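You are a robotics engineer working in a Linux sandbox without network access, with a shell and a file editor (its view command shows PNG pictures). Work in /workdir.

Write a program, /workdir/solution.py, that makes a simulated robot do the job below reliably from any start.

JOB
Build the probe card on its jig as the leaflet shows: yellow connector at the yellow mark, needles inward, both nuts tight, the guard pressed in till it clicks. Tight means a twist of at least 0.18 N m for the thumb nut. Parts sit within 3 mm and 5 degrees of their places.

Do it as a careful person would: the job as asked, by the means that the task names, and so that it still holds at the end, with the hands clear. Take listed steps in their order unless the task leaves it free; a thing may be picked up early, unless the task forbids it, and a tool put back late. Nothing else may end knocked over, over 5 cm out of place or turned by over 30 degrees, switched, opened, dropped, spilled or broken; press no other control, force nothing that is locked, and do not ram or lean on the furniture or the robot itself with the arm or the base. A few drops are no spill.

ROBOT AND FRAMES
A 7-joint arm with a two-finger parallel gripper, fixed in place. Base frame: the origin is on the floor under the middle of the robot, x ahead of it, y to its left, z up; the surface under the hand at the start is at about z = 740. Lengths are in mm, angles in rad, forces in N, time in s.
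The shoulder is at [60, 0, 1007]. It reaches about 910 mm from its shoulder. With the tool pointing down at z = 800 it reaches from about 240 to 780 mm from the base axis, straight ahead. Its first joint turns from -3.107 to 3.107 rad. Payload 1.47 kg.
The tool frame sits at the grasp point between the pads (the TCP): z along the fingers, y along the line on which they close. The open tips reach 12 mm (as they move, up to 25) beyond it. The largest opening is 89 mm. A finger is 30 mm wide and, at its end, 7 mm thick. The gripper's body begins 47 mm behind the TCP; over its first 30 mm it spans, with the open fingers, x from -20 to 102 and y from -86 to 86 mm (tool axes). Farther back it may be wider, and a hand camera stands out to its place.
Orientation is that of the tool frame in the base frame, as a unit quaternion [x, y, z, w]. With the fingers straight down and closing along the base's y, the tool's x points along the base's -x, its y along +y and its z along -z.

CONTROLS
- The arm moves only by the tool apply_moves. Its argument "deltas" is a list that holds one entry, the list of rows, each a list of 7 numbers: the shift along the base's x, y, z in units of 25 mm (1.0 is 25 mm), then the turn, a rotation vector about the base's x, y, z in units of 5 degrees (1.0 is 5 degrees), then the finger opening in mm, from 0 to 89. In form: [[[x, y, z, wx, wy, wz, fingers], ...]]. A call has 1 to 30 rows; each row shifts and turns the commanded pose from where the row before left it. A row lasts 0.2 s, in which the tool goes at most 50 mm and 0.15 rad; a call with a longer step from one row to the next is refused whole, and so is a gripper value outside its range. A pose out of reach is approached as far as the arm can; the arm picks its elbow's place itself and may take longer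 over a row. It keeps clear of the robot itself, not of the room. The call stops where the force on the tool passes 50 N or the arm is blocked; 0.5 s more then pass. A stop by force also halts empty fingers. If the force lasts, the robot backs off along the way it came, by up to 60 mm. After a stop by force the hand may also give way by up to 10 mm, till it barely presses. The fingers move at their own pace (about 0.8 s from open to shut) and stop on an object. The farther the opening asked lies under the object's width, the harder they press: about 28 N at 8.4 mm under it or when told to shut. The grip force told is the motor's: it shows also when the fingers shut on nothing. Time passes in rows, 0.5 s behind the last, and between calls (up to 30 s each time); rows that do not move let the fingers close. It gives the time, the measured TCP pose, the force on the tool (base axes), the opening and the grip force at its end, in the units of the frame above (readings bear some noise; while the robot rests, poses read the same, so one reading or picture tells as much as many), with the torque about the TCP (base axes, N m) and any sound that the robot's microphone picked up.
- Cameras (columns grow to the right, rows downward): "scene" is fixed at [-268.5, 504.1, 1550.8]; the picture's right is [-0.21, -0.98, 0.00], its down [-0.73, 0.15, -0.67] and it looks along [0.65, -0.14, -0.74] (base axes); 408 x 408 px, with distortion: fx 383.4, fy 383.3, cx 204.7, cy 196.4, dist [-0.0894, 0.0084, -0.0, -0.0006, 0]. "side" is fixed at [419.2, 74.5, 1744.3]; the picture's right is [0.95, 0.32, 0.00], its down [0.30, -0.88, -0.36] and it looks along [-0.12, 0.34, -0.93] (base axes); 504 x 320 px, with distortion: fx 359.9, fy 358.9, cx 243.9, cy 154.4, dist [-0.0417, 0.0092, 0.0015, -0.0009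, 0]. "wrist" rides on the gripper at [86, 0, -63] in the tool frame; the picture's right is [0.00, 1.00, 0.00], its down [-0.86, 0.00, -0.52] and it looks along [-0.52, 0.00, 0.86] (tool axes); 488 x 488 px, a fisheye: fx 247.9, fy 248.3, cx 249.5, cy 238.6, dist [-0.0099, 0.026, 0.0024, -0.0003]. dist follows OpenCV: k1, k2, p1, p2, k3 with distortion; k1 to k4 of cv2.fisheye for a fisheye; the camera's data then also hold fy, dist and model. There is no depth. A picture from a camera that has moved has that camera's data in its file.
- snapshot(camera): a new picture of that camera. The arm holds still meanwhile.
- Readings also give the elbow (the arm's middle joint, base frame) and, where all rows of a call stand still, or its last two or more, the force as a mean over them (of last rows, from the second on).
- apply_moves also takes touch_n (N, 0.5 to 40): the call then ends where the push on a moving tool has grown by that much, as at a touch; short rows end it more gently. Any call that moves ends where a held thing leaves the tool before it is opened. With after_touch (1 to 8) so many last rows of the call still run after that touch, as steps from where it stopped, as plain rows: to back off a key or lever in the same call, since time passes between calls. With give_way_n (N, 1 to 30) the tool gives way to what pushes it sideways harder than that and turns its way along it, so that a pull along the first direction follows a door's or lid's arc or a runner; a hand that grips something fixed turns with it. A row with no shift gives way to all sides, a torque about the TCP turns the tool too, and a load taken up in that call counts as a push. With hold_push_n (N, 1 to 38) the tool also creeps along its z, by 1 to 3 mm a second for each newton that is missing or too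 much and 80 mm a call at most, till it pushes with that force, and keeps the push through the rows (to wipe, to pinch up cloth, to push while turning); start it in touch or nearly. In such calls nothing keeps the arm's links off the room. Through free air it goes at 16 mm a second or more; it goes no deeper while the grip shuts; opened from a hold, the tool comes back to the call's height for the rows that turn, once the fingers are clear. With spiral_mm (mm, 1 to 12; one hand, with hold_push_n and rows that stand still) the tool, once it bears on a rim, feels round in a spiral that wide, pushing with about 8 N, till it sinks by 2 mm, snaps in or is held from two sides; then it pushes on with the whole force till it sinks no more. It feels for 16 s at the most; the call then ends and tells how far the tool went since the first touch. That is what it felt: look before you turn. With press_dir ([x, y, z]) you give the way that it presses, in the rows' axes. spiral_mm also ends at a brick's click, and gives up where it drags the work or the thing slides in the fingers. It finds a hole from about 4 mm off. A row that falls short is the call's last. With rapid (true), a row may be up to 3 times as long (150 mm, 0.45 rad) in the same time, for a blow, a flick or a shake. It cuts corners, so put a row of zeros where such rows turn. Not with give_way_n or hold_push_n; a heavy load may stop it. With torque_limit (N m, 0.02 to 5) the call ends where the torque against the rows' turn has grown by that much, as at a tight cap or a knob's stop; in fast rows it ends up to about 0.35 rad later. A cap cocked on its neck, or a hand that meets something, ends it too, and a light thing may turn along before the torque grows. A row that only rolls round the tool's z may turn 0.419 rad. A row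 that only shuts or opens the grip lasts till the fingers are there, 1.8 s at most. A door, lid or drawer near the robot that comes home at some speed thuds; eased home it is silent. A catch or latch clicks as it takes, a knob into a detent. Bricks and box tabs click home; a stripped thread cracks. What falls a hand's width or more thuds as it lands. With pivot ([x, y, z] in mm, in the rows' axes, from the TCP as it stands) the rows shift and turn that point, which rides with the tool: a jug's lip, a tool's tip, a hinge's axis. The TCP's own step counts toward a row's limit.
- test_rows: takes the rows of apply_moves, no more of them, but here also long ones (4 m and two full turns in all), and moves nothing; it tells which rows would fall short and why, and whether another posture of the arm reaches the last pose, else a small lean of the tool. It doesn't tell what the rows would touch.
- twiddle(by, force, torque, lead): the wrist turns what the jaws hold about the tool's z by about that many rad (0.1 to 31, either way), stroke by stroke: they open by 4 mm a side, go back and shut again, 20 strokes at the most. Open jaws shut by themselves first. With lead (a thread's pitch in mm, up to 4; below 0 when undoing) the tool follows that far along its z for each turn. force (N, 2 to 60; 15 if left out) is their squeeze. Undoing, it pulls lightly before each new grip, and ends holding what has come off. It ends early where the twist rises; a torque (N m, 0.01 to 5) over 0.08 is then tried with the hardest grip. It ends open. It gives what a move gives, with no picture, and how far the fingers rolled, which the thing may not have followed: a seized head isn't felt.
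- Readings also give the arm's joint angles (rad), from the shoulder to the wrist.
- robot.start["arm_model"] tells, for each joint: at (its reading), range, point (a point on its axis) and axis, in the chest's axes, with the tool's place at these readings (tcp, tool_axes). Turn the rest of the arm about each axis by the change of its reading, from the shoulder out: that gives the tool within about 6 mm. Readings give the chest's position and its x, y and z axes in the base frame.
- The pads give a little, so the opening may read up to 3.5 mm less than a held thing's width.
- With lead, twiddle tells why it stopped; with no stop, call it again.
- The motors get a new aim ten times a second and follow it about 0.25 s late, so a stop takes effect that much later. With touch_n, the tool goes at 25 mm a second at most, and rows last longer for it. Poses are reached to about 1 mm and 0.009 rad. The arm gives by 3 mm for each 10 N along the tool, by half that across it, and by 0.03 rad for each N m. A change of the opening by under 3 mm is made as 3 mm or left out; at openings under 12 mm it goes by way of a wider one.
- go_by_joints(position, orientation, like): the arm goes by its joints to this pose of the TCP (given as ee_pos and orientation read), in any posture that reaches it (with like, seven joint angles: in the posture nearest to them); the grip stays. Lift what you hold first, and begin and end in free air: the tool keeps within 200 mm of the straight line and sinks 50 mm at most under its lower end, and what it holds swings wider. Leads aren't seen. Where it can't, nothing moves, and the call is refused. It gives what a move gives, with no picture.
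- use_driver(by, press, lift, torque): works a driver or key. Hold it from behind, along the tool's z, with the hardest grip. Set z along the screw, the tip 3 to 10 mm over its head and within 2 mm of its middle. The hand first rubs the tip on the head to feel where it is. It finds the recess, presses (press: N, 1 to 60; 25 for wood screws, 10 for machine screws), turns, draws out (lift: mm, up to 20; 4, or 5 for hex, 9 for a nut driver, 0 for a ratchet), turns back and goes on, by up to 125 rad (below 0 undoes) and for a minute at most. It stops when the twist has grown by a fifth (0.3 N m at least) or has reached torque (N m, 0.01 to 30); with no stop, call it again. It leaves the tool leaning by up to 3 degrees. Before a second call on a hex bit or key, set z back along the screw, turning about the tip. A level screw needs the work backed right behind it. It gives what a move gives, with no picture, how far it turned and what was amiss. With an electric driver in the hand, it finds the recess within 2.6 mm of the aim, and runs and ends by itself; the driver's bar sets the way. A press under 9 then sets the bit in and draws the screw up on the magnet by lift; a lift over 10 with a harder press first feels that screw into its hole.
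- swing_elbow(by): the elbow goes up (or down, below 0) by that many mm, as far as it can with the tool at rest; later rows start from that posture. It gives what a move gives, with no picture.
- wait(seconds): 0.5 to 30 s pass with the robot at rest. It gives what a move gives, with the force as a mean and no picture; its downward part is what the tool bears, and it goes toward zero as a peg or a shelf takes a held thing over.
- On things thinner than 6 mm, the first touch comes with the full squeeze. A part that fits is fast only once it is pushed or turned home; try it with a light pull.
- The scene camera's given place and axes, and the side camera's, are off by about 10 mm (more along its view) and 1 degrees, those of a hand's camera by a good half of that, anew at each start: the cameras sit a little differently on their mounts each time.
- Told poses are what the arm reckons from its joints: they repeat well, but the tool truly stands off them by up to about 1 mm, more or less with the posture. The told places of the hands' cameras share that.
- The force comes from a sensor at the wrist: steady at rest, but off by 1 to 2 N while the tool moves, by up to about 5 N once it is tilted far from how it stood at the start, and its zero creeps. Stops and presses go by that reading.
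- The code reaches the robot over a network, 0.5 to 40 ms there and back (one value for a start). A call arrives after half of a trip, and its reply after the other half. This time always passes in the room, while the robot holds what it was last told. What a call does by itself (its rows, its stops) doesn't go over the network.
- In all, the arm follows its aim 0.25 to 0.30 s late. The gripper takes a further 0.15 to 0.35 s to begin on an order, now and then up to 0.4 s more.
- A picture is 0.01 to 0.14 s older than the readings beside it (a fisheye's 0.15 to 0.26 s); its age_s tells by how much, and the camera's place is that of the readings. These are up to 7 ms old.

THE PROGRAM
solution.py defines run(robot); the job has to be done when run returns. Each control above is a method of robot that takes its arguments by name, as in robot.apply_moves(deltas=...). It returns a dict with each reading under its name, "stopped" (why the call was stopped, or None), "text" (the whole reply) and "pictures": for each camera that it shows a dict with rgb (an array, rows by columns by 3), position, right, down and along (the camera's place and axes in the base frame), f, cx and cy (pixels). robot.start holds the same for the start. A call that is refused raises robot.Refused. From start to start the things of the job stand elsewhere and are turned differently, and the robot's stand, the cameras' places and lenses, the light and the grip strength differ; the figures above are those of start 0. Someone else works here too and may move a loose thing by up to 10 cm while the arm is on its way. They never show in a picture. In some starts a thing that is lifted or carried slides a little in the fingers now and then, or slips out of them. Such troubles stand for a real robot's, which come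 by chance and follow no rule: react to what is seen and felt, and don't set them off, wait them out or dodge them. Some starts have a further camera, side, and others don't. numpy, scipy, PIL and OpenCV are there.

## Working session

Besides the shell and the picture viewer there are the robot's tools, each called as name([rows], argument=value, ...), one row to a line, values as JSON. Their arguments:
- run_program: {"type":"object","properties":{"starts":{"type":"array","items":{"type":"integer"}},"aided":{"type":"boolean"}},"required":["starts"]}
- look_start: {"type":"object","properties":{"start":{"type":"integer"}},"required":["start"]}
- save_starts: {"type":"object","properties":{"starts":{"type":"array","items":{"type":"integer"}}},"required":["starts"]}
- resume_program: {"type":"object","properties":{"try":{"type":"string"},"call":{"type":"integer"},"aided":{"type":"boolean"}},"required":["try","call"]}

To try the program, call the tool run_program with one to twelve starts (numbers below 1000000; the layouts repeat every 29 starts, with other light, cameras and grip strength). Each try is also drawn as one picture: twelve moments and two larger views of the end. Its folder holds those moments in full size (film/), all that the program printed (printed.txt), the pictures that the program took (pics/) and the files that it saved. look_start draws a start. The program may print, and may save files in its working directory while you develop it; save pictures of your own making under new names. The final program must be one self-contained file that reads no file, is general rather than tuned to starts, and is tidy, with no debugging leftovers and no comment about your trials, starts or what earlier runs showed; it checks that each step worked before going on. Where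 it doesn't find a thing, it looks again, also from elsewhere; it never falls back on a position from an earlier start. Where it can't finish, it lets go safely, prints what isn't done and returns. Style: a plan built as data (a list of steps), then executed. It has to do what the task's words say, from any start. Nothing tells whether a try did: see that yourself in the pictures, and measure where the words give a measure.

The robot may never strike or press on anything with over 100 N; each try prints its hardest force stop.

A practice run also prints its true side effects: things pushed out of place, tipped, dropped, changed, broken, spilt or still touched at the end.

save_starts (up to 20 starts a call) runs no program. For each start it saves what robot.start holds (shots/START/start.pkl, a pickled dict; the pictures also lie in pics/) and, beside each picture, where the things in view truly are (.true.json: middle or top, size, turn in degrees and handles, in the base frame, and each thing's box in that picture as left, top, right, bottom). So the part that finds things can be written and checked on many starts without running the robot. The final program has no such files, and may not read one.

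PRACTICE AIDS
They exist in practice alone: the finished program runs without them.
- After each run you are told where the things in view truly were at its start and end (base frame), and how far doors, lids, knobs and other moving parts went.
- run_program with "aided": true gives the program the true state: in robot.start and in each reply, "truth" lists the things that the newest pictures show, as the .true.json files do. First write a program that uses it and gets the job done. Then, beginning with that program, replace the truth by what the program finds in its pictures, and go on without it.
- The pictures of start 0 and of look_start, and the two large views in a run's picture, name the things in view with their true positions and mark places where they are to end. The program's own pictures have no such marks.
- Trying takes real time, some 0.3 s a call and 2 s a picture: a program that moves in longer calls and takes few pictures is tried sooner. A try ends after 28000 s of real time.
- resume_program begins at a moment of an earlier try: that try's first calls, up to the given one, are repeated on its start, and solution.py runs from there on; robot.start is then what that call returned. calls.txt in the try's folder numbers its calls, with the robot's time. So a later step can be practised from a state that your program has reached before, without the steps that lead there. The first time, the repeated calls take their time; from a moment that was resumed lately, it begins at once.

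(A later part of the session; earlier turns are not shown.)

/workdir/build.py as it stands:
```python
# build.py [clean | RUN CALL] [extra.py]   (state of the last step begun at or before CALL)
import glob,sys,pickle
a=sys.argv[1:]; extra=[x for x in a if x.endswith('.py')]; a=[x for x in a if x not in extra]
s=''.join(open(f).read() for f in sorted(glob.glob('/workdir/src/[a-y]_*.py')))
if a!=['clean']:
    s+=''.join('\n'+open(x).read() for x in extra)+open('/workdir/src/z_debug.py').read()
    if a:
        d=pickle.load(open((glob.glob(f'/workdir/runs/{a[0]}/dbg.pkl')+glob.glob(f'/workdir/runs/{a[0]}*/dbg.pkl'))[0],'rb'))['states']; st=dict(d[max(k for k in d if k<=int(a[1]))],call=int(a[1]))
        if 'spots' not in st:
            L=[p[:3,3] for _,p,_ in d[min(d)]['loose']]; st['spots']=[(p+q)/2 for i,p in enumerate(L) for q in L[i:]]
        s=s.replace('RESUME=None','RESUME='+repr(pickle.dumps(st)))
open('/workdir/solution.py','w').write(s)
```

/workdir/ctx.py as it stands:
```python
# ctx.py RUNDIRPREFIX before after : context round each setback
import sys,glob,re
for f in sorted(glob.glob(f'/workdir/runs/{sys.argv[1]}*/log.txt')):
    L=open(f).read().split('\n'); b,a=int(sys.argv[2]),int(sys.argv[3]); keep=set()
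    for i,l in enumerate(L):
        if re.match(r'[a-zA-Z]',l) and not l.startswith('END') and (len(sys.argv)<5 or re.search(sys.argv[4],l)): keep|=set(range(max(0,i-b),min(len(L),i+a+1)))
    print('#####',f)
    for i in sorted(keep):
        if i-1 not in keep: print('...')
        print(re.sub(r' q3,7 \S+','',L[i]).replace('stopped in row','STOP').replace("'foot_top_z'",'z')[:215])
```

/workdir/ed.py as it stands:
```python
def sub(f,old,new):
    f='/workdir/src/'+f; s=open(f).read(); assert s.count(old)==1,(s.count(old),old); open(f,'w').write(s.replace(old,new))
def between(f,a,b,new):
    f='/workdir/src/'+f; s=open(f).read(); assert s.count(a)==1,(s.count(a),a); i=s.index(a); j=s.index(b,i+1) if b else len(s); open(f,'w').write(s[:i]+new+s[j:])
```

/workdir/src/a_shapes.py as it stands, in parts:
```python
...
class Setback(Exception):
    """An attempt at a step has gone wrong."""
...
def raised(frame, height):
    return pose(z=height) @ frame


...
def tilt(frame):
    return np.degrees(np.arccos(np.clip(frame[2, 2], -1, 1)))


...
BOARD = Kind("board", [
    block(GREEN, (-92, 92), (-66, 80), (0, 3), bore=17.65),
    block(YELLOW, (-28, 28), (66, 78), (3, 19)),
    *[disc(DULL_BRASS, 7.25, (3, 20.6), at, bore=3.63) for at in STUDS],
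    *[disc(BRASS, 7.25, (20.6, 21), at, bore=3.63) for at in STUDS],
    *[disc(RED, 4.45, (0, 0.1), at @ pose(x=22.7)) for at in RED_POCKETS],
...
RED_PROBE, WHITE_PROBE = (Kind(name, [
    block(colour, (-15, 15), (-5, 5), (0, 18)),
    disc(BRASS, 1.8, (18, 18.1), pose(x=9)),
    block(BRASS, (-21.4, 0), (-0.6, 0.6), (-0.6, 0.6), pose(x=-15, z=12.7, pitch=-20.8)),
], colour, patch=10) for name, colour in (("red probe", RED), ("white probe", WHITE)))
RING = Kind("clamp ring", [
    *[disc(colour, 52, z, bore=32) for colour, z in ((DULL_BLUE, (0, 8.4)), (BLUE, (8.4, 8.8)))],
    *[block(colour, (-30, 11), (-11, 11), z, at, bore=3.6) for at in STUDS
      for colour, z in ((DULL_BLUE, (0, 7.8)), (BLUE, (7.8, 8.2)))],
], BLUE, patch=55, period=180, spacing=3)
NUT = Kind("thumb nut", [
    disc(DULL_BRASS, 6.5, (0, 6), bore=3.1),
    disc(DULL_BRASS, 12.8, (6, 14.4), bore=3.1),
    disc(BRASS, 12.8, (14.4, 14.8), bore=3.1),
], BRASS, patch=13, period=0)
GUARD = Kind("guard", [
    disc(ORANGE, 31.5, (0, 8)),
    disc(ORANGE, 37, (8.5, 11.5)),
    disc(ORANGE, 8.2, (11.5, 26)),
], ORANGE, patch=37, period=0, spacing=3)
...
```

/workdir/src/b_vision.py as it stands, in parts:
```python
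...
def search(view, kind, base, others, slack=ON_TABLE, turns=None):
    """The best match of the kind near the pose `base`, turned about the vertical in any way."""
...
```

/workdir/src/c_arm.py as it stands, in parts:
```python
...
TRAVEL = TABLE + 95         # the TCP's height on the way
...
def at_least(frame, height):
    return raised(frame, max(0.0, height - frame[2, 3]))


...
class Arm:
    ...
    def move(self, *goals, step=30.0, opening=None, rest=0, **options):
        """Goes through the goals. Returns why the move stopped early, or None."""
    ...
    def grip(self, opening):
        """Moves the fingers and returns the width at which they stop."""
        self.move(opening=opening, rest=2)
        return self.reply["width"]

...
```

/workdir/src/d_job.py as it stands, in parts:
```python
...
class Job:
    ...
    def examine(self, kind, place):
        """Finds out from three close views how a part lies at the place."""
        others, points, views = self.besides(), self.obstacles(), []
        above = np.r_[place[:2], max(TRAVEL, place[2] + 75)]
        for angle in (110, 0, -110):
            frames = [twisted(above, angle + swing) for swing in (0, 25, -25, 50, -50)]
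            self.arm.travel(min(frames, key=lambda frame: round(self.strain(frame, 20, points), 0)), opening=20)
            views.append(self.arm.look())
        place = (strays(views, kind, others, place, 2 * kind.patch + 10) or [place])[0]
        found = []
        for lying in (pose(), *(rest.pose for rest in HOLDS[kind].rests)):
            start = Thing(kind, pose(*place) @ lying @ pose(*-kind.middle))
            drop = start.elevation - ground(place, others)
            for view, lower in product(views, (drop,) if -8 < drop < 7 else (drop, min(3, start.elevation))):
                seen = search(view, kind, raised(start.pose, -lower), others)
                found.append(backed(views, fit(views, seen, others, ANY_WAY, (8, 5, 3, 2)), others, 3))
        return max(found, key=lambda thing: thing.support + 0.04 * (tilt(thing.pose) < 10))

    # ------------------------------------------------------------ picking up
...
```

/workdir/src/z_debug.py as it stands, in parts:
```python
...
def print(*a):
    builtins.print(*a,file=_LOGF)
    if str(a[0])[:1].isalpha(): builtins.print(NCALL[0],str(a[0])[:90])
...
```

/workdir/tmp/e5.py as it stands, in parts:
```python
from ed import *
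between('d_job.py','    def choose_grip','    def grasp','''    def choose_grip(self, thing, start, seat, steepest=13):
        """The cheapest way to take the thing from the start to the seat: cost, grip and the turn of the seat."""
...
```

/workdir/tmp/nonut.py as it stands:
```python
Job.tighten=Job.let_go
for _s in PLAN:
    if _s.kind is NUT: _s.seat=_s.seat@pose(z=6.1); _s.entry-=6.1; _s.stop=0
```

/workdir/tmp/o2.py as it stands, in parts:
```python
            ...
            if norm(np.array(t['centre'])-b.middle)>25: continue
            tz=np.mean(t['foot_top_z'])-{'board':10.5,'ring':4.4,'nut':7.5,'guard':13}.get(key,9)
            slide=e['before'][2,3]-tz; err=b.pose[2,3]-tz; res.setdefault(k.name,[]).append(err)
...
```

```bash
cd /workdir && python3 ctx.py 025 7 22 closed | grep -v "^      \|apply1[0-9]\|apply9" | cut -c1-190; python3 rep.py 025 | cut -c1-150 | head -60
```

```text
##### /workdir/runs/025_start14/log.txt
##### /workdir/runs/025_start16/log.txt
##### /workdir/runs/025_start17/log.txt
...
    search pic193 guard sup 0.95 at [342.53 404.78 740.     3.6   -0.01  -0.  ] d [-0.83  1.53 -0.    1.54 -0.    0.01] TRUE [-0.58 -0.75  0.  ] {'yaw': -50.0, 'tilt': 0, z: [740.0, 766.0]}
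  grasp guard [  0.   0.  39.  60.   0. 180.] twist -7
  #194 apply1  p[343.6, 405.2, 801.1] w28.0 F[0.5, -0.8, 0.1]  
  #195 apply5 {'touch_n': 5} p[342.1, 405.0, 779.2] w28.0 F[0.1, -0.8, 0.1]  
  #196 apply2  p[342.2, 405.0, 779.2] w0.0 F[0.1, -0.7, 0.2]  
  #197 apply2  p[342.3, 405.0, 779.2] w28.0 F[0.1, -0.8, 0.2]  
guard into the ring: the fingers closed to 0 mm on the guard
  #198 apply2  p[342.1, 404.3, 834.5] w28.0 F[0.0, -0.7, 0.0]  
  #199 apply20  p[539.6, 297.9, 919.6] w20.0 F[0.0, -0.6, 0.1]  
  take_stock 0.0s 
  strays guard near [342.53 404.78 748.48] 1.6s [297.19 454.35 754.95]
  strays guard near [297.19 454.35 754.95] 0.1s [293.44 454.87 755.26]
  examine 19.1s ('guard', np.float64(0.96), array([293.36, 454.87, 738.44,   3.55,  -0.13,  -0.21]), 'tilt', 0, 'elev', np.float64(-1.7), "TRUE [-0.32  0.1   1.56] {'yaw': -54.0, 'tilt': 0, 
    search pic218 guard sup 0.96 at [293.23 454.87 738.44   4.04  -0.13  -0.19] d [-0.14  0.01  0.01  0.49 -0.    0.01] TRUE [-0.18  0.09  1.56] {'yaw': -54.0, 'tilt': 0, z: [740.0, 766.0]}
  grasp guard [ -0.   0.  39.  60.   0. 180.] twist -1
  #219 apply1  p[292.7, 455.5, 799.3] w28.0 F[0.0, -0.8, -0.2]  
  #220 apply5 {'touch_n': 5} p[292.8, 455.1, 776.9] w28.0 F[0.1, -0.8, 0.1]  
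  #221 apply2  p[292.9, 455.0, 778.0] w17.6 F[0.3, -1.0, 0.1]  
    fit pic223 guard sup 0.95 at [440.33 494.52 790.07 -14.79   0.2   -0.03] d [ 0.53 -0.12 -0.07  0.    0.09 -0.08] TRUE [-0.5   0.37  1.93] {'yaw': -73.0, 'tilt': 0, z: [792.0, 818.0]}
##### /workdir/runs/025_start22/log.txt
##### /workdir/runs/025_start26/log.txt
...
  #24 apply20  p[490.3, 538.6, 825.0] w25.2 F[0.2, 0.0, 0.4]  
    search pic25 board sup 0.87 at [ 429.68  486.85  740.59 -140.13   -0.15    0.04] d [-0.46  0.51  0.54 -0.01 -0.14  0.03] TRUE [-0.82 -1.27 -0.09] {'yaw': -140.0, 'tilt': 0, z: [740.0, 76
  grasp board [ -80.    0.   30.   90.    0. -180.] twist 101
  #26 apply2  p[491.8, 538.4, 792.3] w25.2 F[-0.1, 0.2, 0.2]  
  #27 apply5 {'touch_n': 5} p[490.9, 538.7, 770.8] w25.2 F[0.0, 0.3, 0.6]  
  #28 apply2  p[490.9, 538.4, 770.5] w0.0 F[0.1, 0.2, 0.3]  
  #29 apply2  p[490.9, 538.4, 770.5] w26.0 F[0.0, 0.1, 0.4]  
board onto the studs: the fingers closed to 0 mm on the board
  #30 apply3  p[490.7, 538.5, 834.7] w26.0 F[0.5, 0.1, 0.7]  
  take_stock 1.7s 
  #43 apply21  p[439.2, 565.1, 824.7] w26.0 F[0.1, 0.3, 0.4]  
##### /workdir/runs/025_start8/log.txt
##### 025_start8
   fit pic31 board 0.86 z798 d[-0.7, -0.8, 3.4, 0.0, 0.4, 0.0] T[-0.1, 0.2, 0.0] tilt 0
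   fit pic31 board 0.14 z792 d[1.8, -0.6, 0.6, -0.0, -0.8, -0.0] T[-2.2, -0.0, 6.9] tilt 0
   fit pic44 red probe 0.85 z769 d[0.3, 0.9, 4.0, -0.1, 0.0, -0.1] T[-0.8, 0.4, 0.4] tilt 0
   fit pic44 red probe 0.66 z761 d[0.0, 0.9, 0.1, -0.1, 0.0, -0.0] T[-0.6, 0.5, 8.2] tilt 0
   fit pic57 red probe 0.49 z769 d[-0.5, 0.1, 4.3, 0.0, -0.0, -0.0] T[1.1, -0.6, -0.3] tilt 0
   fit pic57 red probe 0.00 z761 d[0.0, 0.0, 0.0, -0.0, 0.0, 0.0] T[0.6, -0.5, 8.0] tilt 0
   fit pic72 red probe 0.81 z769 d[0.7, 0.8, 4.4, 0.1, 0.0, -0.1] T[-1.1, -0.6, -0.0] tilt 0
   fit pic72 red probe 0.55 z762 d[0.2, 0.6, 1.0, 0.0, 0.0, -0.1] T[-0.6, -0.4, 7.4] tilt 0
   fit pic86 red probe 0.50 z768 d[-0.3, -0.0, 3.1, 0.0, 0.0, 0.0] T[0.6, 0.5, 0.7] tilt 0
   fit pic86 red probe 0.19 z761 d[-0.0, -0.0, 0.0, -0.0, -0.0, 0.0] T[0.3, 0.5, 7.8] tilt 0
   fit pic99 white probe 0.76 z770 d[-0.4, -0.1, 4.2, 0.1, -0.0, 0.0] T[0.8, 0.1, -0.1] tilt 0
   fit pic99 white probe 0.00 z762 d[-0.0, 0.0, -0.0, 0.0, 0.0, 0.0] T[0.4, -0.0, 8.1] tilt 0
   fit pic112 white probe 0.55 z770 d[-0.1, 0.5, 5.0, 0.0, 0.1, -0.0] T[0.6, -0.7, -1.1] tilt 0
   fit pic112 white probe 0.26 z761 d[-0.0, 0.4, 0.2, -0.0, -0.0, -0.0] T[0.6, -0.7, 7.7] tilt 0
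   fit pic126 white probe 0.83 z769 d[0.3, -0.1, 3.8, -0.1, 0.0, -0.0] T[-1.1, -0.2, 0.2] tilt 1
   fit pic126 white probe 0.70 z765 d[0.4, -0.1, 4.0, -0.0, 0.0, 0.0] T[-1.2, -0.2, 4.0] tilt 1
   fit pic139 white probe 0.82 z770 d[0.1, -0.7, 4.4, 0.0, 0.0, 0.0] T[-0.7, 0.6, -0.1] tilt 0
   fit pic139 white probe 0.52 z763 d[0.1, -0.7, 1.1, 0.0, 0.0, 0.0] T[-0.6, 0.7, 7.3] tilt 0
   fit pic153 clamp ring 0.81 z798 d[-1.2, -0.8, 3.7, -0.4, -0.3, -0.7] T[0.4, 1.7, 0.1] tilt 0
   fit pic153 clamp ring 0.20 z790 d[-1.1, -1.8, -0.8, -2.1, 0.9, -1.2] T[0.1, 2.5, 8.6] tilt 0
   fit pic167 thumb nut 0.69 z800 d[0.6, -0.2, 4.6, 0.0, 0.1, -0.0] T[0.6, 0.1, -0.7] tilt 0
   fit pic167 thumb nut 0.19 z791 d[0.2, -0.1, -0.6, -0.0, 0.0, 0.0] T[1.0, 0.0, 8.4] tilt 0
   fit pic182 thumb nut 0.62 z800 d[-0.2, 0.8, 4.8, 0.0, 0.1, -0.1] T[0.2, 0.1, -0.6] tilt 0
   fit pic182 thumb nut 0.21 z791 d[-0.5, 0.5, -0.6, -0.0, -0.0, -0.0] T[0.6, 0.4, 8.8] tilt 0
   fit pic197 guard 0.95 z790 d[-0.5, -0.7, 2.3, -0.0, 0.1, -0.0] T[0.5, 0.8, 2.0] tilt 0
   fit pic197 guard 0.95 z790 d[-0.5, -0.7, 6.2, -0.0, 0.1, -0.0] T[0.5, 0.8, 2.1] tilt 0
#206 END calls 206 pics 50 real 1166s
##### 025_start14
   fit pic37 board 0.92 z800 d[1.2, 1.5, 4.0, 0.0, 0.1, -0.2] T[-1.1, -0.8, -0.1] tilt 0
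   fit pic37 board 0.22 z791 d[-1.1, 1.0, -1.1, -0.1, 2.0, -1.0] T[0.6, -0.6, 9.1] tilt 0
   fit pic51 red probe 0.93 z769 d[0.7, 0.8, 3.9, -0.1, 0.1, 0.0] T[-0.4, -0.6, 0.7] tilt 0
   fit pic51 red probe 0.64 z763 d[0.1, 0.8, 1.4, -0.2, 0.0, 0.1] T[0.2, -0.6, 7.2] tilt 0
   fit pic65 red probe 0.77 z769 d[0.6, -0.7, 3.9, -0.2, 0.0, 0.1] T[-0.9, 0.6, 0.3] tilt 0
   fit pic65 red probe 0.53 z762 d[0.2, -0.6, 1.6, -0.1, 0.0, 0.1] T[-0.5, 0.6, 6.6] tilt 0
   fit pic78 red probe 0.83 z768 d[0.4, 0.8, 3.0, -0.1, 0.0, -0.1] T[-0.6, 0.5, 1.6] tilt 1
   fit pic78 red probe 0.83 z768 d[0.5, 0.8, 6.8, -0.1, 0.0, -0.1] T[-0.7, 0.5, 1.8] tilt 1
   fit pic93 red probe 0.93 z769 d[0.4, 0.9, 3.4, -0.1, 0.0, -0.1] T[-0.6, -0.4, 0.8] tilt 0
   fit pic93 red probe 0.67 z764 d[-0.0, 0.9, 2.0, -0.3, 0.0, 0.1] T[-0.1, -0.4, 6.2] tilt 0
   fit pic107 white probe 0.65 z768 d[-0.2, -0.7, 2.8, -0.0, 0.0, 0.1] T[0.7, 0.4, 0.9] tilt 0
   fit pic107 white probe 0.39 z761 d[0.0, -0.6, -0.6, -0.0, 0.0, 0.1] T[0.5, 0.3, 8.3] tilt 0
   fit pic122 white probe 0.62 z770 d[-0.4, -1.2, 4.6, -0.0, 0.0, 0.1] T[-0.5, 1.1, -0.6] tilt 0
   fit pic122 white probe 0.29 z761 d[-0.1, -1.1, 0.2, -0.1, -0.0, 0.1] T[-0.8, 0.9, 7.8] tilt 0
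   fit pic136 white probe 0.91 z769 d[0.2, 0.7, 3.8, -0.0, 0.0, -0.1] T[0.6, -0.8, 0.0] tilt 0
   fit pic136 white probe 0.58 z762 d[0.1, 0.7, 1.0, -0.2, 0.0, -0.0] T[0.7, -0.8, 6.8] tilt 0
   fit pic151 white probe 0.70 z770 d[-0.2, 0.2, 3.8, 0.0, 0.0, -0.0] T[0.6, -0.4, 0.0] tilt 0
   fit pic151 white probe 0.16 z762 d[0.1, -0.2, 0.0, -0.0, 0.0, -0.0] T[0.4, 0.0, 7.9] tilt 0
   fit pic166 clamp ring 0.84 z799 d[1.2, 0.2, 0.3, -1.6, 0.7, 0.3] T[-0.5, -0.2, 0.2] tilt 0
   fit pic166 clamp ring 0.83 z799 d[1.2, 0.2, 4.3, -1.6, 0.7, 0.3] T[-0.5, -0.2, 0.2] tilt 0
   fit pic166 clamp ring 0.83 z799 d[1.2, 0.2, 8.3, -1.6, 0.7, 0.3] T[-0.5, -0.2, 0.2] tilt 0
   fit pic168 clamp ring 0.84 z798 d[0.1, 0.0, 3.6, -0.1, -0.1, 0.0] T[-0.1, -1.0, -0.2] tilt 1
   fit pic168 clamp ring 0.85 z798 d[0.1, 0.0, 7.6, -0.1, -0.1, 0.0] T[-0.1, -1.0, -0.2] tilt 1
   fit pic181 thumb nut 0.65 z800 d[0.8, -0.7, 4.2, 0.0, 0.1, -0.0] T[-1.7, -0.7, -0.6] tilt 0
   fit pic181 thumb nut 0.17 z791 d[-0.2, 0.3, -0.9, -0.0, 0.0, 0.0] T[-0.7, -1.6, 8.5] tilt 0
   fit pic196 thumb nut 0.67 z799 d[0.8, 0.2, 4.7, 0.0, 0.1, -0.1] T[-1.2, -0.6, -0.9] tilt 1
   fit pic196 thumb nut 0.19 z790 d[0.5, -0.1, -0.4, 0.0, 0.1, 0.0] T[-0.9, -0.2, 8.2] tilt 1
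   fit pic211 guard 0.95 z789 d[-0.2, -0.8, 2.8, -0.0, 0.0, 0.0] T[-1.4, -0.1, 1.9] tilt 0
   fit pic211 guard 0.95 z789 d[-0.3, -0.9, 6.7, -0.0, 0.0, 0.0] T[-1.3, -0.1, 2.0] tilt 0
#220 END calls 220 pics 53 real 1397s
##### 025_start16Exception ignored on flushing sys.stdout:
BrokenPipeError: [Errno 32] Broken pipe
```

```bash
cd /workdir && export PYTHONPATH=.:$PYTHONPATH && python3 - <<'E'
from ed import *
sub('d_job.py','''        return max(found, key=lambda thing: thing.support + 0.04 * (tilt(thing.pose) < 10))
''','''        best = max(found, key=lambda thing: thing.support + 0.04 * (tilt(thing.pose) < 10))
        if best.elevation < 3:
            best.pose = raised(best.pose, -best.elevation)
        return best
''')
E
cat > tmp/chaos.py <<'E'
_DONE=set(); _RNG=[]
_P={BOARD:.5,RING:.6,NUT:.6,GUARD:.7,RED_PROBE:.25,WHITE_PROBE:.3}
_ins=Job.insert
def _insert(s,step,turn):
    if not _RNG: _RNG.append(np.random.default_rng(int(abs(s.arm.mount[:3,3].sum())*1e4)))
    rng=_RNG[0]
    if step not in _DONE:
        _DONE.add(step)
        if rng.random()<_P[step.kind]:
            def follow(*goals,**o):
                del s.arm.follow
                k=int(rng.integers(2,len(goals)-2))
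                s.arm.move(*goals[:k],step=18)
                s.arm.move(*goals[k:k+3],step=18,opening=s.arm.reply['width']+9,rest=1)
                s.arm.move(at_least(s.arm.aim,TRAVEL)); s.arm.grip(0)
                raise Setback(f'CHAOS {k}/{len(goals)}')
            s.arm.follow=follow
    return _ins(s,step,turn)
Job.insert=_insert
E
python3 build.py tmp/chaos.py tmp/nonut.py
```

```text
(no output)
```

run_program(starts=[0,1,2,3,4,5], aided=true)

```text
start 0: the program ran to its end; ended at 533 s after 275 calls; force stops 0; side effects: none; picture: runs/026_start0/film.png
truly, at the start (base frame, mm): probe board middle [244.0, 630.0, 751.0], turned 54.0 degrees; red probe middle [186.0, 457.0, 749.0], turned 35.0 degrees; white probe middle [416.0, 307.0, 749.0], turned -152.0 degrees; red probe middle [191.0, 393.0, 749.0], turned 49.0 degrees; white probe middle [430.0, 145.0, 749.0], turned 131.0 degrees; red probe middle [154.0, 513.0, 749.0], turned 33.0 degrees; white probe middle [419.0, 240.0, 749.0], turned 8.0 degrees; red probe middle [110.0, 547.0, 749.0], turned 48.0 degrees; white probe middle [502.0, 185.0, 749.0], turned -11.0 degrees; clamp ring middle [603.0, 313.0, 744.0], turned -169.0 degrees; thumb nut middle [239.0, 436.0, 747.0], turned 79.0 degrees; thumb nut middle [326.0, 275.0, 747.0], turned 169.0 degrees; needle guard middle [290.0, 359.0, 753.0], turned 116.0 degrees
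truly, at the end (base frame, mm): probe board middle [408.0, 465.0, 765.0], turned -45.0 degrees; red probe middle [415.0, 489.0, 766.0], turned 67.0 degrees; white probe middle [391.0, 490.0, 766.0], turned 113.0 degrees; red probe middle [432.0, 448.0, 766.0], turned -22.0 degrees; white probe middle [373.0, 448.0, 766.0], turned -157.0 degrees; red probe middle [374.0, 472.0, 766.0], turned 157.0 degrees; white probe middle [432.0, 472.0, 766.0], turned 22.0 degrees; red probe middle [391.0, 431.0, 766.0], turned -112.0 degrees; white probe middle [416.0, 431.0, 766.0], turned -67.0 degrees; clamp ring middle [431.0, 317.0, 756.0], turned -96.0 degrees; thumb nut middle [239.0, 436.0, 747.0], turned 79.0 degrees; thumb nut middle [326.0, 275.0, 747.0], turned 169.0 degrees; needle guard middle [290.0, 359.0, 753.0], turned 116.0 degrees; probe card leaflet middle [588.0, 676.0, 873.0], turned -39.0 degrees
102 white probe 1: CHAOS 9/18
183 clamp ring onto the studs: CHAOS 28/46
199 clamp ring onto the studs: the clamp ring is not where it was seen
214 clamp ring onto the studs: the clamp ring is not where it was seen
229 clamp ring onto the studs: the clamp ring is not where it was seen
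244 clamp ring onto the studs: the clamp ring is not where it was seen
259 clamp ring onto the studs: the clamp ring is not where it was seen
274 clamp ring onto the studs: the clamp ring is not where it was seen
274 Stopped: given up after 7 attempts. Not done: clamp ring onto the studs, thumb nut 1, thum
275 END calls 275 pics 91 real 645s

start 1: the program ran to its end; ended at 858 s after 372 calls; force stops 0; side effects: none; picture: runs/026_start1/film.png
truly, at the start (base frame, mm): probe board middle [426.0, 583.0, 751.0], turned 39.0 degrees; red probe middle [348.0, 444.0, 749.0], turned -28.0 degrees; white probe middle [490.0, 124.0, 749.0], turned 142.0 degrees; red probe middle [401.0, 353.0, 749.0], turned -29.0 degrees; white probe middle [579.0, 152.0, 749.0], turned 14.0 degrees; red probe middle [270.0, 387.0, 749.0], turned -47.0 degrees; white probe middle [645.0, 93.0, 749.0], turned -110.0 degrees; red probe middle [269.0, 474.0, 749.0], turned -70.0 degrees; white probe middle [579.0, 60.0, 749.0], turned 118.0 degrees; clamp ring middle [694.0, 247.0, 744.0], turned 93.0 degrees; thumb nut middle [324.0, 314.0, 747.0], turned 86.0 degrees; thumb nut middle [370.0, 247.0, 747.0], turned -113.0 degrees; needle guard middle [465.0, 232.0, 753.0], turned -135.0 degrees; paste pot middle [262.0, 658.0, 758.0], turned -45.0 degrees
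truly, at the end (base frame, mm): probe board middle [550.0, 394.0, 765.0], turned -45.0 degrees; red probe middle [523.0, 380.0, 767.0], turned -150.0 degrees; white probe middle [490.0, 124.0, 749.0], turned 142.0 degrees; red probe middle [557.0, 418.0, 766.0], turned 68.0 degrees; white probe middle [579.0, 152.0, 749.0], turned 14.0 degrees; red probe middle [516.0, 402.0, 766.0], turned 157.0 degrees; white probe middle [645.0, 93.0, 749.0], turned -110.0 degrees; red probe middle [574.0, 377.0, 766.0], turned -22.0 degrees; white probe middle [579.0, 60.0, 749.0], turned 118.0 degrees; clamp ring middle [694.0, 247.0, 744.0], turned 93.0 degrees; thumb nut middle [324.0, 314.0, 747.0], turned 86.0 degrees; thumb nut middle [370.0, 247.0, 747.0], turned -113.0 degrees; needle guard middle [465.0, 232.0, 753.0], turned -135.0 degrees; probe card leaflet middle [738.0, 627.0, 873.0], turned -36.0 degrees; paste pot middle [262.0, 658.0, 758.0], turned -45.0 degrees
32 board onto the studs: CHAOS 26/36
91 red probe 1: the part has slipped out of the fingers
232 red probe 4: no red probe lies ready
260 red probe 4: CHAOS 14/20
283 red probe 4: the fingers met something over the red probe
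305 red probe 4: the fingers met something over the red probe
327 red probe 4: the fingers met something over the red probe
349 red probe 4: the fingers met something over the red probe
371 red probe 4: the fingers met something over the red probe
371 Stopped: given up after 7 attempts. Not done: red probe 4, white probe 1, white probe 2, w
372 END calls 372 pics 128 real 956s

start 2: the program ran to its end; ended at 615 s after 293 calls; force stops 0; side effects: none; picture: runs/026_start2/film.png
truly, at the start (base frame, mm): probe board middle [352.0, 620.0, 751.0], turned 54.0 degrees; red probe middle [258.0, 413.0, 749.0], turned -67.0 degrees; white probe middle [508.0, 209.0, 749.0], turned 25.0 degrees; red probe middle [292.0, 470.0, 749.0], turned 72.0 degrees; white probe middle [474.0, 314.0, 749.0], turned -52.0 degrees; red probe middle [221.0, 458.0, 749.0], turned -149.0 degrees; white probe middle [562.0, 179.0, 749.0], turned 50.0 degrees; red probe middle [194.0, 512.0, 749.0], turned -100.0 degrees; white probe middle [643.0, 144.0, 749.0], turned 95.0 degrees; clamp ring middle [681.0, 291.0, 744.0], turned 45.0 degrees; thumb nut middle [439.0, 290.0, 747.0], turned -171.0 degrees; thumb nut middle [641.0, 370.0, 747.0], turned -155.0 degrees; needle guard middle [358.0, 380.0, 753.0], turned -122.0 degrees
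truly, at the end (base frame, mm): probe board middle [513.0, 429.0, 765.0], turned -45.0 degrees; red probe middle [479.0, 436.0, 766.0], turned 156.0 degrees; white probe middle [496.0, 454.0, 766.0], turned 112.0 degrees; red probe middle [521.0, 454.0, 766.0], turned 69.0 degrees; white probe middle [537.0, 437.0, 766.0], turned 22.0 degrees; red probe middle [496.0, 395.0, 766.0], turned -113.0 degrees; white probe middle [520.0, 284.0, 745.0], turned 148.0 degrees; red probe middle [538.0, 412.0, 766.0], turned -23.0 degrees; white probe middle [643.0, 144.0, 749.0], turned 95.0 degrees; clamp ring middle [681.0, 291.0, 744.0], turned 45.0 degrees; thumb nut middle [439.0, 290.0, 747.0], turned -171.0 degrees; thumb nut middle [641.0, 370.0, 747.0], turned -155.0 degrees; needle guard middle [358.0, 380.0, 753.0], turned -122.0 degrees; probe card leaflet middle [737.0, 533.0, 873.0], turned -46.0 degrees
116 white probe 2: CHAOS 17/21
159 white probe 3: CHAOS 17/32
182 white probe 3: the fingers met something over the white probe
204 white probe 3: the fingers met something over the white probe
226 white probe 3: the fingers met something over the white probe
248 white probe 3: the fingers met something over the white probe
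270 white probe 3: the fingers met something over the white probe
292 white probe 3: the fingers met something over the white probe
292 Stopped: given up after 7 attempts. Not done: white probe 3, white probe 4, clamp ring ont
293 END calls 293 pics 97 real 721s

start 3: the program ran to its end; ended at 511 s after 250 calls; force stops 0; side effects: none; picture: runs/026_start3/film.png
truly, at the start (base frame, mm): probe board middle [370.0, 593.0, 751.0], turned 41.0 degrees; red probe middle [338.0, 432.0, 749.0], turned 105.0 degrees; white probe middle [582.0, 213.0, 749.0], turned -23.0 degrees; red probe middle [257.0, 425.0, 749.0], turned 158.0 degrees; white probe middle [482.0, 164.0, 749.0], turned -83.0 degrees; red probe middle [216.0, 535.0, 749.0], turned 170.0 degrees; white probe middle [544.0, 133.0, 749.0], turned -164.0 degrees; red probe middle [177.0, 453.0, 749.0], turned -158.0 degrees; white probe middle [632.0, 137.0, 749.0], turned 61.0 degrees; clamp ring middle [713.0, 299.0, 744.0], turned 164.0 degrees; thumb nut middle [346.0, 320.0, 747.0], turned -140.0 degrees; thumb nut middle [556.0, 278.0, 747.0], turned 81.0 degrees; needle guard middle [412.0, 275.0, 753.0], turned -131.0 degrees
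truly, at the end (base frame, mm): probe board middle [514.0, 429.0, 765.0], turned -45.0 degrees; red probe middle [539.0, 412.0, 766.0], turned -23.0 degrees; white probe middle [582.0, 213.0, 749.0], turned -23.0 degrees; red probe middle [480.0, 436.0, 766.0], turned 158.0 degrees; white probe middle [538.0, 436.0, 766.0], turned 23.0 degrees; red probe middle [521.0, 453.0, 766.0], turned 68.0 degrees; white probe middle [517.0, 361.0, 764.0], turned 112.0 degrees; red probe middle [497.0, 395.0, 766.0], turned -113.0 degrees; white probe middle [632.0, 137.0, 749.0], turned 61.0 degrees; clamp ring middle [713.0, 299.0, 744.0], turned 164.0 degrees; thumb nut middle [346.0, 320.0, 747.0], turned -140.0 degrees; thumb nut middle [556.0, 278.0, 747.0], turned 81.0 degrees; needle guard middle [412.0, 275.0, 753.0], turned -131.0 degrees; probe card leaflet middle [626.0, 696.0, 873.0], turned -51.0 degrees
116 white probe 2: CHAOS 17/25
139 white probe 2: the fingers met something over the white probe
161 white probe 2: the fingers met something over the white probe
183 white probe 2: the fingers met something over the white probe
205 white probe 2: the fingers met something over the white probe
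227 white probe 2: the fingers met something over the white probe
249 white probe 2: the fingers met something over the white probe
249 Stopped: given up after 7 attempts. Not done: white probe 2, white probe 3, white probe 4,
250 END calls 250 pics 84 real 624s

start 4: the program ran to its end; ended at 602 s after 282 calls; force stops 0; side effects: none; picture: runs/026_start4/film.png
truly, at the start (base frame, mm): probe board middle [386.0, 579.0, 751.0], turned -58.0 degrees; red probe middle [290.0, 362.0, 749.0], turned -131.0 degrees; white probe middle [420.0, 151.0, 749.0], turned -21.0 degrees; red probe middle [336.0, 441.0, 749.0], turned -62.0 degrees; white probe middle [554.0, 154.0, 749.0], turned 33.0 degrees; red probe middle [258.0, 436.0, 749.0], turned 73.0 degrees; white probe middle [561.0, 67.0, 749.0], turned 100.0 degrees; red probe middle [188.0, 464.0, 749.0], turned -126.0 degrees; white probe middle [686.0, 121.0, 749.0], turned -169.0 degrees; clamp ring middle [668.0, 260.0, 744.0], turned 42.0 degrees; thumb nut middle [348.0, 230.0, 747.0], turned -96.0 degrees; thumb nut middle [472.0, 190.0, 747.0], turned -158.0 degrees; needle guard middle [353.0, 331.0, 753.0], turned 133.0 degrees
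truly, at the end (base frame, mm): probe board middle [514.0, 359.0, 765.0], turned -45.0 degrees; red probe middle [480.0, 366.0, 766.0], turned 157.0 degrees; white probe middle [420.0, 151.0, 749.0], turned -21.0 degrees; red probe middle [538.0, 342.0, 766.0], turned -23.0 degrees; white probe middle [546.0, 364.0, 768.0], turned -33.0 degrees; red probe middle [521.0, 383.0, 766.0], turned 66.0 degrees; white probe middle [561.0, 67.0, 749.0], turned 100.0 degrees; red probe middle [496.0, 325.0, 766.0], turned -113.0 degrees; white probe middle [686.0, 121.0, 749.0], turned -169.0 degrees; clamp ring middle [668.0, 260.0, 744.0], turned 42.0 degrees; thumb nut middle [348.0, 230.0, 747.0], turned -96.0 degrees; thumb nut middle [472.0, 190.0, 747.0], turned -158.0 degrees; needle guard middle [353.0, 331.0, 753.0], turned 133.0 degrees; probe card leaflet middle [682.0, 614.0, 873.0], turned -43.0 degrees
27 board onto the studs: the fingers met something over the board
92 red probe 3: CHAOS 11/18
148 white probe 1: CHAOS 13/17
171 white probe 1: the fingers met something over the white probe
193 white probe 1: the fingers met something over the white probe
215 white probe 1: the fingers met something over the white probe
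237 white probe 1: the fingers met something over the white probe
259 white probe 1: the fingers met something over the white probe
281 white probe 1: the fingers met something over the white probe
281 Stopped: given up after 7 attempts. Not done: white probe 1, white probe 2, white probe 3,
282 END calls 282 pics 98 real 664s

start 5: the program ran to its end; ended at 1478 s after 695 calls; force stops 0; side effects: none; picture: runs/026_start5/film.png
truly, at the start (base frame, mm): probe board middle [312.0, 623.0, 751.0], turned -49.0 degrees; red probe middle [224.0, 399.0, 749.0], turned 28.0 degrees; white probe middle [390.0, 217.0, 749.0], turned 90.0 degrees; red probe middle [165.0, 528.0, 749.0], turned 31.0 degrees; white probe middle [538.0, 240.0, 749.0], turned -55.0 degrees; red probe middle [192.0, 497.0, 749.0], turned 23.0 degrees; white probe middle [441.0, 148.0, 749.0], turned 46.0 degrees; red probe middle [118.0, 472.0, 749.0], turned -175.0 degrees; white probe middle [516.0, 123.0, 749.0], turned 128.0 degrees; clamp ring middle [655.0, 329.0, 744.0], turned -46.0 degrees; thumb nut middle [253.0, 478.0, 747.0], turned -121.0 degrees; thumb nut middle [391.0, 311.0, 747.0], turned -19.0 degrees; needle guard middle [268.0, 333.0, 753.0], turned -54.0 degrees
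truly, at the end (base frame, mm): probe board middle [443.0, 429.0, 765.0], turned -45.0 degrees; red probe middle [450.0, 453.0, 766.0], turned 67.0 degrees; white probe middle [409.0, 411.0, 766.0], turned -158.0 degrees; red probe middle [409.0, 436.0, 766.0], turned 159.0 degrees; white probe middle [426.0, 453.0, 766.0], turned 112.0 degrees; red probe middle [427.0, 394.0, 766.0], turned -113.0 degrees; white probe middle [450.0, 394.0, 766.0], turned -67.0 degrees; red probe middle [468.0, 412.0, 766.0], turned -23.0 degrees; white probe middle [468.0, 436.0, 766.0], turned 23.0 degrees; clamp ring middle [439.0, 424.0, 780.0], turned -45.0 degrees; thumb nut middle [440.0, 426.0, 773.0], turned 103.0 degrees; thumb nut middle [391.0, 311.0, 747.0], turned -19.0 degrees; needle guard middle [264.0, 338.0, 753.0], turned -53.0 degrees; probe card leaflet middle [646.0, 639.0, 873.0], turned -52.0 degrees; paste pot middle [155.0, 695.0, 758.0], turned -45.0 degrees
29 board onto the studs: the part has slipped out of the fingers
45 board onto the studs: the board is not where it was seen
79 red probe 1: the part has slipped out of the fingers
203 red probe 4: CHAOS 17/29
329 white probe 3: CHAOS 16/25
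352 white probe 3: the fingers met something over the white probe
461 clamp ring onto the studs: CHAOS 6/19
477 clamp ring onto the studs: the clamp ring is not where it was seen
492 clamp ring onto the studs: the clamp ring is not where it was seen
507 clamp ring onto the studs: the clamp ring is not where it was seen
524 clamp ring onto the studs: the clamp ring is not where it was seen
539 clamp ring onto the studs: the clamp ring is not where it was seen
581 thumb nut 1: CHAOS 12/20
605 thumb nut 1: the fingers met something over the thumb nut
620 thumb nut 1: the thumb nut is not where it was seen
643 thumb nut 1: the fingers met something over the thumb nut
660 thumb nut 1: the fingers met something over the thumb nut
677 thumb nut 1: the fingers met something over the thumb nut
694 thumb nut 1: the fingers met something over the thumb nut
694 Stopped: given up after 7 attempts. Not done: thumb nut 1, thumb nut 2, guard into the rin
695 END calls 695 pics 224 real 1601s
```

```bash
cd /workdir && python3 - <<'E'
import glob,re,numpy as np
for f in sorted(glob.glob('runs/*/log.txt')):
    L=open(f).read().split('\n'); calls=[l for l in L if l.startswith('  #')]
    for i,l in enumerate(calls):
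        if re.search(r'left the tool|what it held|slipped',l) or ('stopped in row' in l and 'force on the tool' not in l and 'apply' in l and 'hold_push' not in l):
            P=lambda s:np.array(re.search(r'p\[(.*?)\]',s)[1].split(','),float)
            j=i-1
            while j>0 and not re.search(r'apply2  ',calls[j]): j-=1
            print(f.split('/')[1],re.search(r'#\d+ \w+',l)[0],'w',re.search(r' w(\S+)',calls[j])[1],'calls since',i-j,'moved',np.round(P(l)-P(calls[j])),re.search(r'stopped in row.{0,40}',l)[0])
E
```

```text
016_start3 #23 apply16 w 14.8 calls since 1 moved [ 20. -42.  69.] stopped in row 7: the held thing left the tool; the co
017_start13 #193 apply21 w 25.6 calls since 1 moved [19.  4. 68.] stopped in row 6: the held thing left the tool; the co
017_start4 #180 apply28 w 9.9 calls since 1 moved [-52. 244.  68.] stopped in row 18: the held thing left the tool; the c
017_start5 #179 apply28 w 10.1 calls since 1 moved [-4. 50. 69.] stopped in row 7: the held thing left the tool; the co
017_start9 #274 apply17 w 17.0 calls since 2 moved [-109.  -77.   22.] stopped in row 10: the held thing left the tool; the c
021_start4 #246 apply10 w 18.0 calls since 1 moved [ 1. -0.  9.] stopped in row 8: the held thing left the tool; the co
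023_start17 #128 apply22 w 10.0 calls since 1 moved [30. 94. 40.] stopped in row 11: the held thing left the tool; the c
026_start1 #91 apply24 w 10.1 calls since 1 moved [201. -58.  43.] stopped in row 16: the held thing left the tool; the c
026_start5 #29 apply30 w 14.8 calls since 1 moved [-34. -90.  74.] stopped in row 12: the held thing left the tool; the c
026_start5 #79 apply16 w 10.1 calls since 2 moved [337. -59.  35.] stopped in row 8: the held thing left the tool; the co
```

```bash
cd /workdir && for s in 0 1 2 3 4 5; do echo "### $s"; grep -E "examine|^[a-zA-Z]|grasp" runs/026_start$s/log.txt | sed "s/np.float64//g; s/array//; s/'//g; s/  */ /g; s/foot_top_z/z/" | awk '/CHAOS|slipped/{n=0} {if (n<7 && (seen||/CHAOS|slipped/)) {print; seen=1}; n++}' | cut -c1-185; done
```

```text
### 0
white probe 1: CHAOS 9/18
 examine 22.8s (white probe, (0.9), ([437.7 , 385.59, 757.2 , 20.42, 0.11, 0.02]), tilt, 0, elev, (17.2), "TRUE [ 2.08 -0.33 -0.22] {yaw: 21.0, tilt: 0, z: [757.0, 775.0]}")
 grasp white probe [ -0. 0. 32.5 -0. 0. 180. ] twist 25
 grasp white probe [ 2.61 -0. 33.93 -180. -6. -180. ] twist 13
 grasp white probe [ 2.61 0. 33.93 180. -6. 180. ] twist 72
 grasp white probe [ 0. 0. 32.5 -0. 0. 180. ] twist 34
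 grasp clamp ring [ 13.08 38.73 27.93 -15. 6. 180. ] twist 37
clamp ring onto the studs: CHAOS 28/46
clamp ring onto the studs: the clamp ring is not where it was seen
clamp ring onto the studs: the clamp ring is not where it was seen
clamp ring onto the studs: the clamp ring is not where it was seen
clamp ring onto the studs: the clamp ring is not where it was seen
clamp ring onto the studs: the clamp ring is not where it was seen
clamp ring onto the studs: the clamp ring is not where it was seen
### 1
board onto the studs: CHAOS 26/36
 examine 29.7s (board, (0.85), ([457.88, 316.65, 762.11, -46.03, -0.07, -5.36]), tilt, 5, elev, (14.5), "TRUE [ 0.41 0.26 -0.89] {yaw: -46.0, tilt: 5, z: [754.0, 789.0]}")
 examine 30.3s (red probe, (0.93), ([357.34, 438.56, 740.17, -28.77, -0.48, -0.64]), tilt, 1, elev, (0.0), "TRUE [ 0.76 0.17 -0.07] {yaw: -28.0, tilt: 0, z: [740.0, 758.0]}")
 examine 26.1s (red probe, (0.88), ([277.19, 378.37, 740.14, -46.9 , -0.45, -0.43]), tilt, 1, elev, (0.0), "TRUE [ 0.36 0.58 -0.05] {yaw: -47.0, tilt: 0, z: [740.0, 758.0]}")
 examine 28.8s (red probe, (0.94), ([357.36, 439.01, 740.29, -27.84, 0.68, 1.55]), tilt, 2, elev, (0.0), "TRUE [ 0.79 0.27 -0.42] {yaw: -28.0, tilt: 0, z: [740.0, 758.0]}")
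 grasp board [ -80. 0. 30. 90. 0. -180.] twist 4
 grasp red probe [ -0. 0. 32.5 -0. 0. 180. ] twist 84
red probe 1: the part has slipped out of the fingers
 examine 20.8s (red probe, (0.89), ([410.44, 347.31, 740.09, -28.44, -0.18, 0.53]), tilt, 1, elev, (0.0), "TRUE [ 1. -0.29 -0.05] {yaw: -29.0, tilt: 0, z: [740.0, 758.0]}")
 examine 24.3s (red probe, (0.88), ([508.39, 396.04, 764.6 , -21.27, -9.32, 79.45]), tilt, 80, elev, (17.6), "TRUE [ 0.53 -0.41 -0.3 ] {yaw: -21.0, tilt: 80, z: [753.0, 775.0]}")
 grasp red probe [ 3.64 21.83 13.48 -9.16 1.7 100.41] twist 62
 examine 15.5s (red probe, (0.87), ([435. , 584.09, 747.89, -28.67, -0.97, 98.72]), tilt, 99, elev, (0.0), "TRUE [ 0.66 -1.25 0.73] {yaw: -29.0, tilt: 90, z: [740.0, 750.0]}")
 grasp red probe [ 0.38 22.24 6.01 -0.96 -0.15 81.28] twist 86
 examine 17.1s (red probe, (0.81), ([432.83, 585.48, 746.95, -27.6 , -0.6 , 95.86]), tilt, 96, elev, (0.0), "TRUE [ 0.37 -0.94 -0.26] {yaw: -27.0, tilt: 90, z: [740.0, 750.0]}")
red probe 4: CHAOS 14/20
 examine 19.5s (red probe, (0.85), ([ 507.52, 381.98, 767.38, -149.12, 0.72, -89.19]), tilt, 89, elev, (22.2), "TRUE [-0.76 0.67 0.63] {yaw: -150.0, tilt: 90, z: [762.0, 772.0]}")
 grasp red probe [ -0.28 -22.5 9.74 179.28 0.01 90.81] twist 9
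red probe 4: the fingers met something over the red probe
 examine 19.6s (red probe, (0.87), ([ 507.85, 382.04, 766.73, -148.77, 0.84, -86.48]), tilt, 86, elev, (21.5), "TRUE [-0.4 0.49 0.58] {yaw: -150.0, tilt: 90, z: [762.0, 772.0]}")
 grasp red probe [ -0.33 -22.46 10.8 179.17 0.05 93.52] twist 8
red probe 4: the fingers met something over the red probe
### 2
white probe 2: CHAOS 17/21
 examine 26.8s (white probe, (0.81), ([503.62, 438.86, 761.45, 110.78, -8.74, -8.42]), tilt, 12, elev, (18.7), "TRUE [ 0.7 0.75 -0.51] {yaw: 111.0, tilt: 12, z: [755.0, 782.0]}")
 grasp white probe [ 0. 0. 32.5 0. 0. 180. ] twist -66
 grasp white probe [ 0. 0. 32.5 -180. 0. -180. ] twist 151
white probe 3: CHAOS 17/32
 examine 18.6s (white probe, (0.9), ([506.31, 281.52, 745.08, 146.96, 0.38, 88.3 ]), tilt, 88, elev, (0.0), "TRUE [ 1.38 -0.43 0.53] {yaw: 148.0, tilt: 90, z: [740.0, 750.0]}")
 grasp white probe [ -10.74 25.58 10.18 -154.63 0.73 -91.54] twist 65
white probe 3: the fingers met something over the white probe
 examine 18.5s (white probe, (0.91), ([506.27, 281.57, 745.04, 146.77, 0.2 , 88. ]), tilt, 88, elev, (0.0), "TRUE [ 1.35 -0.41 0.55] {yaw: 148.0, tilt: 90, z: [740.0, 750.0]}")
 grasp white probe [ -10.66 25.6 10.32 -154.81 0.85 -91.81] twist 65
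white probe 3: the fingers met something over the white probe
### 3
white probe 2: CHAOS 17/25
 examine 18.4s (white probe, (0.82), ([504.96, 368.43, 761.78, 111.28, 0.31, 70.34]), tilt, 70, elev, (17.0), "TRUE [ 0.2 -0.83 -0.25] {yaw: 112.0, tilt: 71, z: [757.0, 772.0]}")
 grasp white probe [ -0.12 21.19 16.99 0.29 -0.1 109.66] twist -72
white probe 2: the fingers met something over the white probe
 examine 19.3s (white probe, (0.83), ([505.09, 368.5 , 761.41, 111.14, 0.19, 69.25]), tilt, 69, elev, (16.7), "TRUE [ 0.2 -0.59 -0.24] {yaw: 112.0, tilt: 71, z: [757.0, 772.0]}")
 grasp white probe [ -0.07 21.04 17.39 0.18 -0.07 110.75] twist -72
white probe 2: the fingers met something over the white probe
### 4
red probe 3: CHAOS 11/18
 examine 16.4s (red probe, (0.95), ([413.57, 364.25, 756.92, 177.63, -0.36, 0.14]), tilt, 0, elev, (16.8), "TRUE [0.08 0.8 0.15] {yaw: 178.0, tilt: 0, z: [757.0, 775.0]}")
 grasp red probe [ 0. -0. 32.5 -180. 0. -180. ] twist 48
 grasp red probe [ -0. 0. 32.5 -180. 0. -180. ] twist 22
 grasp white probe [ 0. 0. 32.5 0. 0. 180. ] twist -14
white probe 1: CHAOS 13/17
 examine 19.0s (white probe, (0.91), ([549.51, 351.65, 764.62, -32.93, 12.18, -81.04]), tilt, 81, elev, (16.9), "TRUE [ 1.35 0.07 -0.44] {yaw: -33.0, tilt: 83, z: [757.0, 779.0]}")
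 grasp white probe [ -4.75 -21.72 12.85 -12.04 -1.88 -98.77] twist 69
white probe 1: the fingers met something over the white probe
 examine 19.3s (white probe, (0.91), ([549.67, 351.65, 764.58, -33. , 12.24, -80.47]), tilt, 81, elev, (16.9), "TRUE [ 1.19 0.13 -0.54] {yaw: -33.0, tilt: 83, z: [757.0, 779.0]}")
 grasp white probe [ -4.77 -21.69 13.06 -12.07 -2.01 -99.32] twist 69
white probe 1: the fingers met something over the white probe
### 5
board onto the studs: the part has slipped out of the fingers
board onto the studs: the board is not where it was seen
 grasp board [-80. -0. 30. 90. 0. 180.] twist 24
 grasp red probe [ -0. 0. 32.5 -0. 0. 180. ] twist -101
red probe 1: the part has slipped out of the fingers
 examine 22.3s (red probe, (0.9), ([422.2 , 409.44, 766.24, 10.58, 17.02, -94.19]), tilt, 94, elev, (15.9), "TRUE [-0.39 0.03 0.88] {yaw: 11.0, tilt: 93, z: [756.0, 782.0]}")
 grasp red probe [ -6.59 -21.46 7.85 -16.98 1.23 -85.99] twist 39
 examine 14.9s (red probe, (0.91), ([306.88, 608.38, 745.13, -15.18, 0.62, -85.32]), tilt, 85, elev, (0.0), "TRUE [-0.11 0.98 -0.16] {yaw: -16.0, tilt: 90, z: [740.0, 750.0]}")
 grasp red probe [-10.84 -25.46 11.5 154.45 2.02 94.22] twist -96
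 examine 19.1s (red probe, (0.72), ([313.13, 624.58, 755. , -95.8 , 89.65, 14.17]), tilt, 90, elev, (0.0), "TRUE [ 0.56 -0.94 0.54] {yaw: -153.0, tilt: 90, z: [740.0, 793.0]}")
 grasp red probe [ -22. 0.03 9.55 179.91 89.66 -180. ] twist -2
red probe 4: CHAOS 17/29
 examine 16.1s (red probe, (0.92), ([ 293.23, 427.09, 748.54, -145.32, 14.74, -86.58]), tilt, 87, elev, (0.0), "TRUE [ 0.52 0.87 -0.3 ] {yaw: -146.0, tilt: 90, z: [740.0, 763.0]}")
 grasp red probe [ -5.73 -21.72 10.72 165.28 0.87 93.31] twist 26
 examine 13.6s (red probe, (0.93), ([105.93, 479.05, 746.47, 179.11, -0.35, -94.46]), tilt, 94, elev, (0.0), "TRUE [ 0.28 0.7 -0.04] {yaw: 179.0, tilt: 90, z: [740.0, 750.0]}")
 grasp red probe [-10.41 -25.64 7.42 155.41 -1.86 85.94] twist 84
 examine 17.4s (red probe, (0.79), ([141.85, 511.31, 755.01, -70.86, 89.38, 22.85]), tilt, 89, elev, (0.0), "TRUE [ 0.6 -0.26 -0.55] {yaw: -94.0, tilt: 90, z: [740.0, 793.0]}")
 grasp red probe [ -22. 0.09 9.64 179.76 89.43 -180. ] twist -5
white probe 3: CHAOS 16/25
 examine 16.8s (white probe, (0.86), ([309.1 , 308.08, 745.1 , -81.76, 0.4 , -89.71]), tilt, 90, elev, (0.0), "TRUE [-0.3 0.22 -0.32] {yaw: -82.0, tilt: 90, z: [740.0, 750.0]}")
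 grasp white probe [ -0.16 -22.5 9.53 179.6 0. 90.29] twist -48
white probe 3: the fingers met something over the white probe
 examine 17.8s (white probe, (0.91), ([309.18, 308.34, 745.14, -82.89, 0.42, -90.1 ]), tilt, 90, elev, (0.0), "TRUE [-0.22 0.21 -0.66] {yaw: -83.0, tilt: 90, z: [740.0, 750.0]}")
 grasp white probe [ -0.17 -22.5 9.38 179.58 -0. 89.9 ] twist -47
 examine 19.4s (white probe, (0.87), ([103.68, 462.01, 745.2 , -9.92, 0.92, -85.6 ]), tilt, 86, elev, (0.0), "TRUE [0.08 1.08 0.1 ] {yaw: -10.0, tilt: 90, z: [740.0, 750.0]}")
clamp ring onto the studs: CHAOS 6/19
clamp ring onto the studs: the clamp ring is not where it was seen
clamp ring onto the studs: the clamp ring is not where it was seen
clamp ring onto the studs: the clamp ring is not where it was seen
clamp ring onto the studs: the clamp ring is not where it was seen
clamp ring onto the studs: the clamp ring is not where it was seen
 examine 22.9s (clamp ring, (0.88), ([583.75, 353.17, 750.43, 129.61, -6.5 , 0.91]), tilt, 7, elev, (0.0), "TRUE [ 0.23 -0.02 0.18] {yaw: -50.0, tilt: 6, z: [739.0, 770.0]}")
thumb nut 1: CHAOS 12/20
 examine 17.3s (thumb nut, (0.67), ([441.77, 426.55, 761.06, -11.32, -3.7 , 3.91]), tilt, 5, elev, (20.5), "TRUE [-0.85 -0.07 4.55] {yaw: 103.0, tilt: 171, z: [763.0, 783.0]}")
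 grasp thumb nut [ -0. 0. 30.5 120. 0. 180. ] twist -60
thumb nut 1: the fingers met something over the thumb nut
thumb nut 1: the thumb nut is not where it was seen
 examine 16.1s (thumb nut, (0.66), ([441.62, 426.68, 761.22, 9.93, -4.7 , 2.46]), tilt, 5, elev, (20.6), "TRUE [-0.74 0.12 4.38] {yaw: 103.0, tilt: 171, z: [763.0, 783.0]}")
 grasp thumb nut [ 0. 0. 30.5 105. 0. 180. ] twist -66
```

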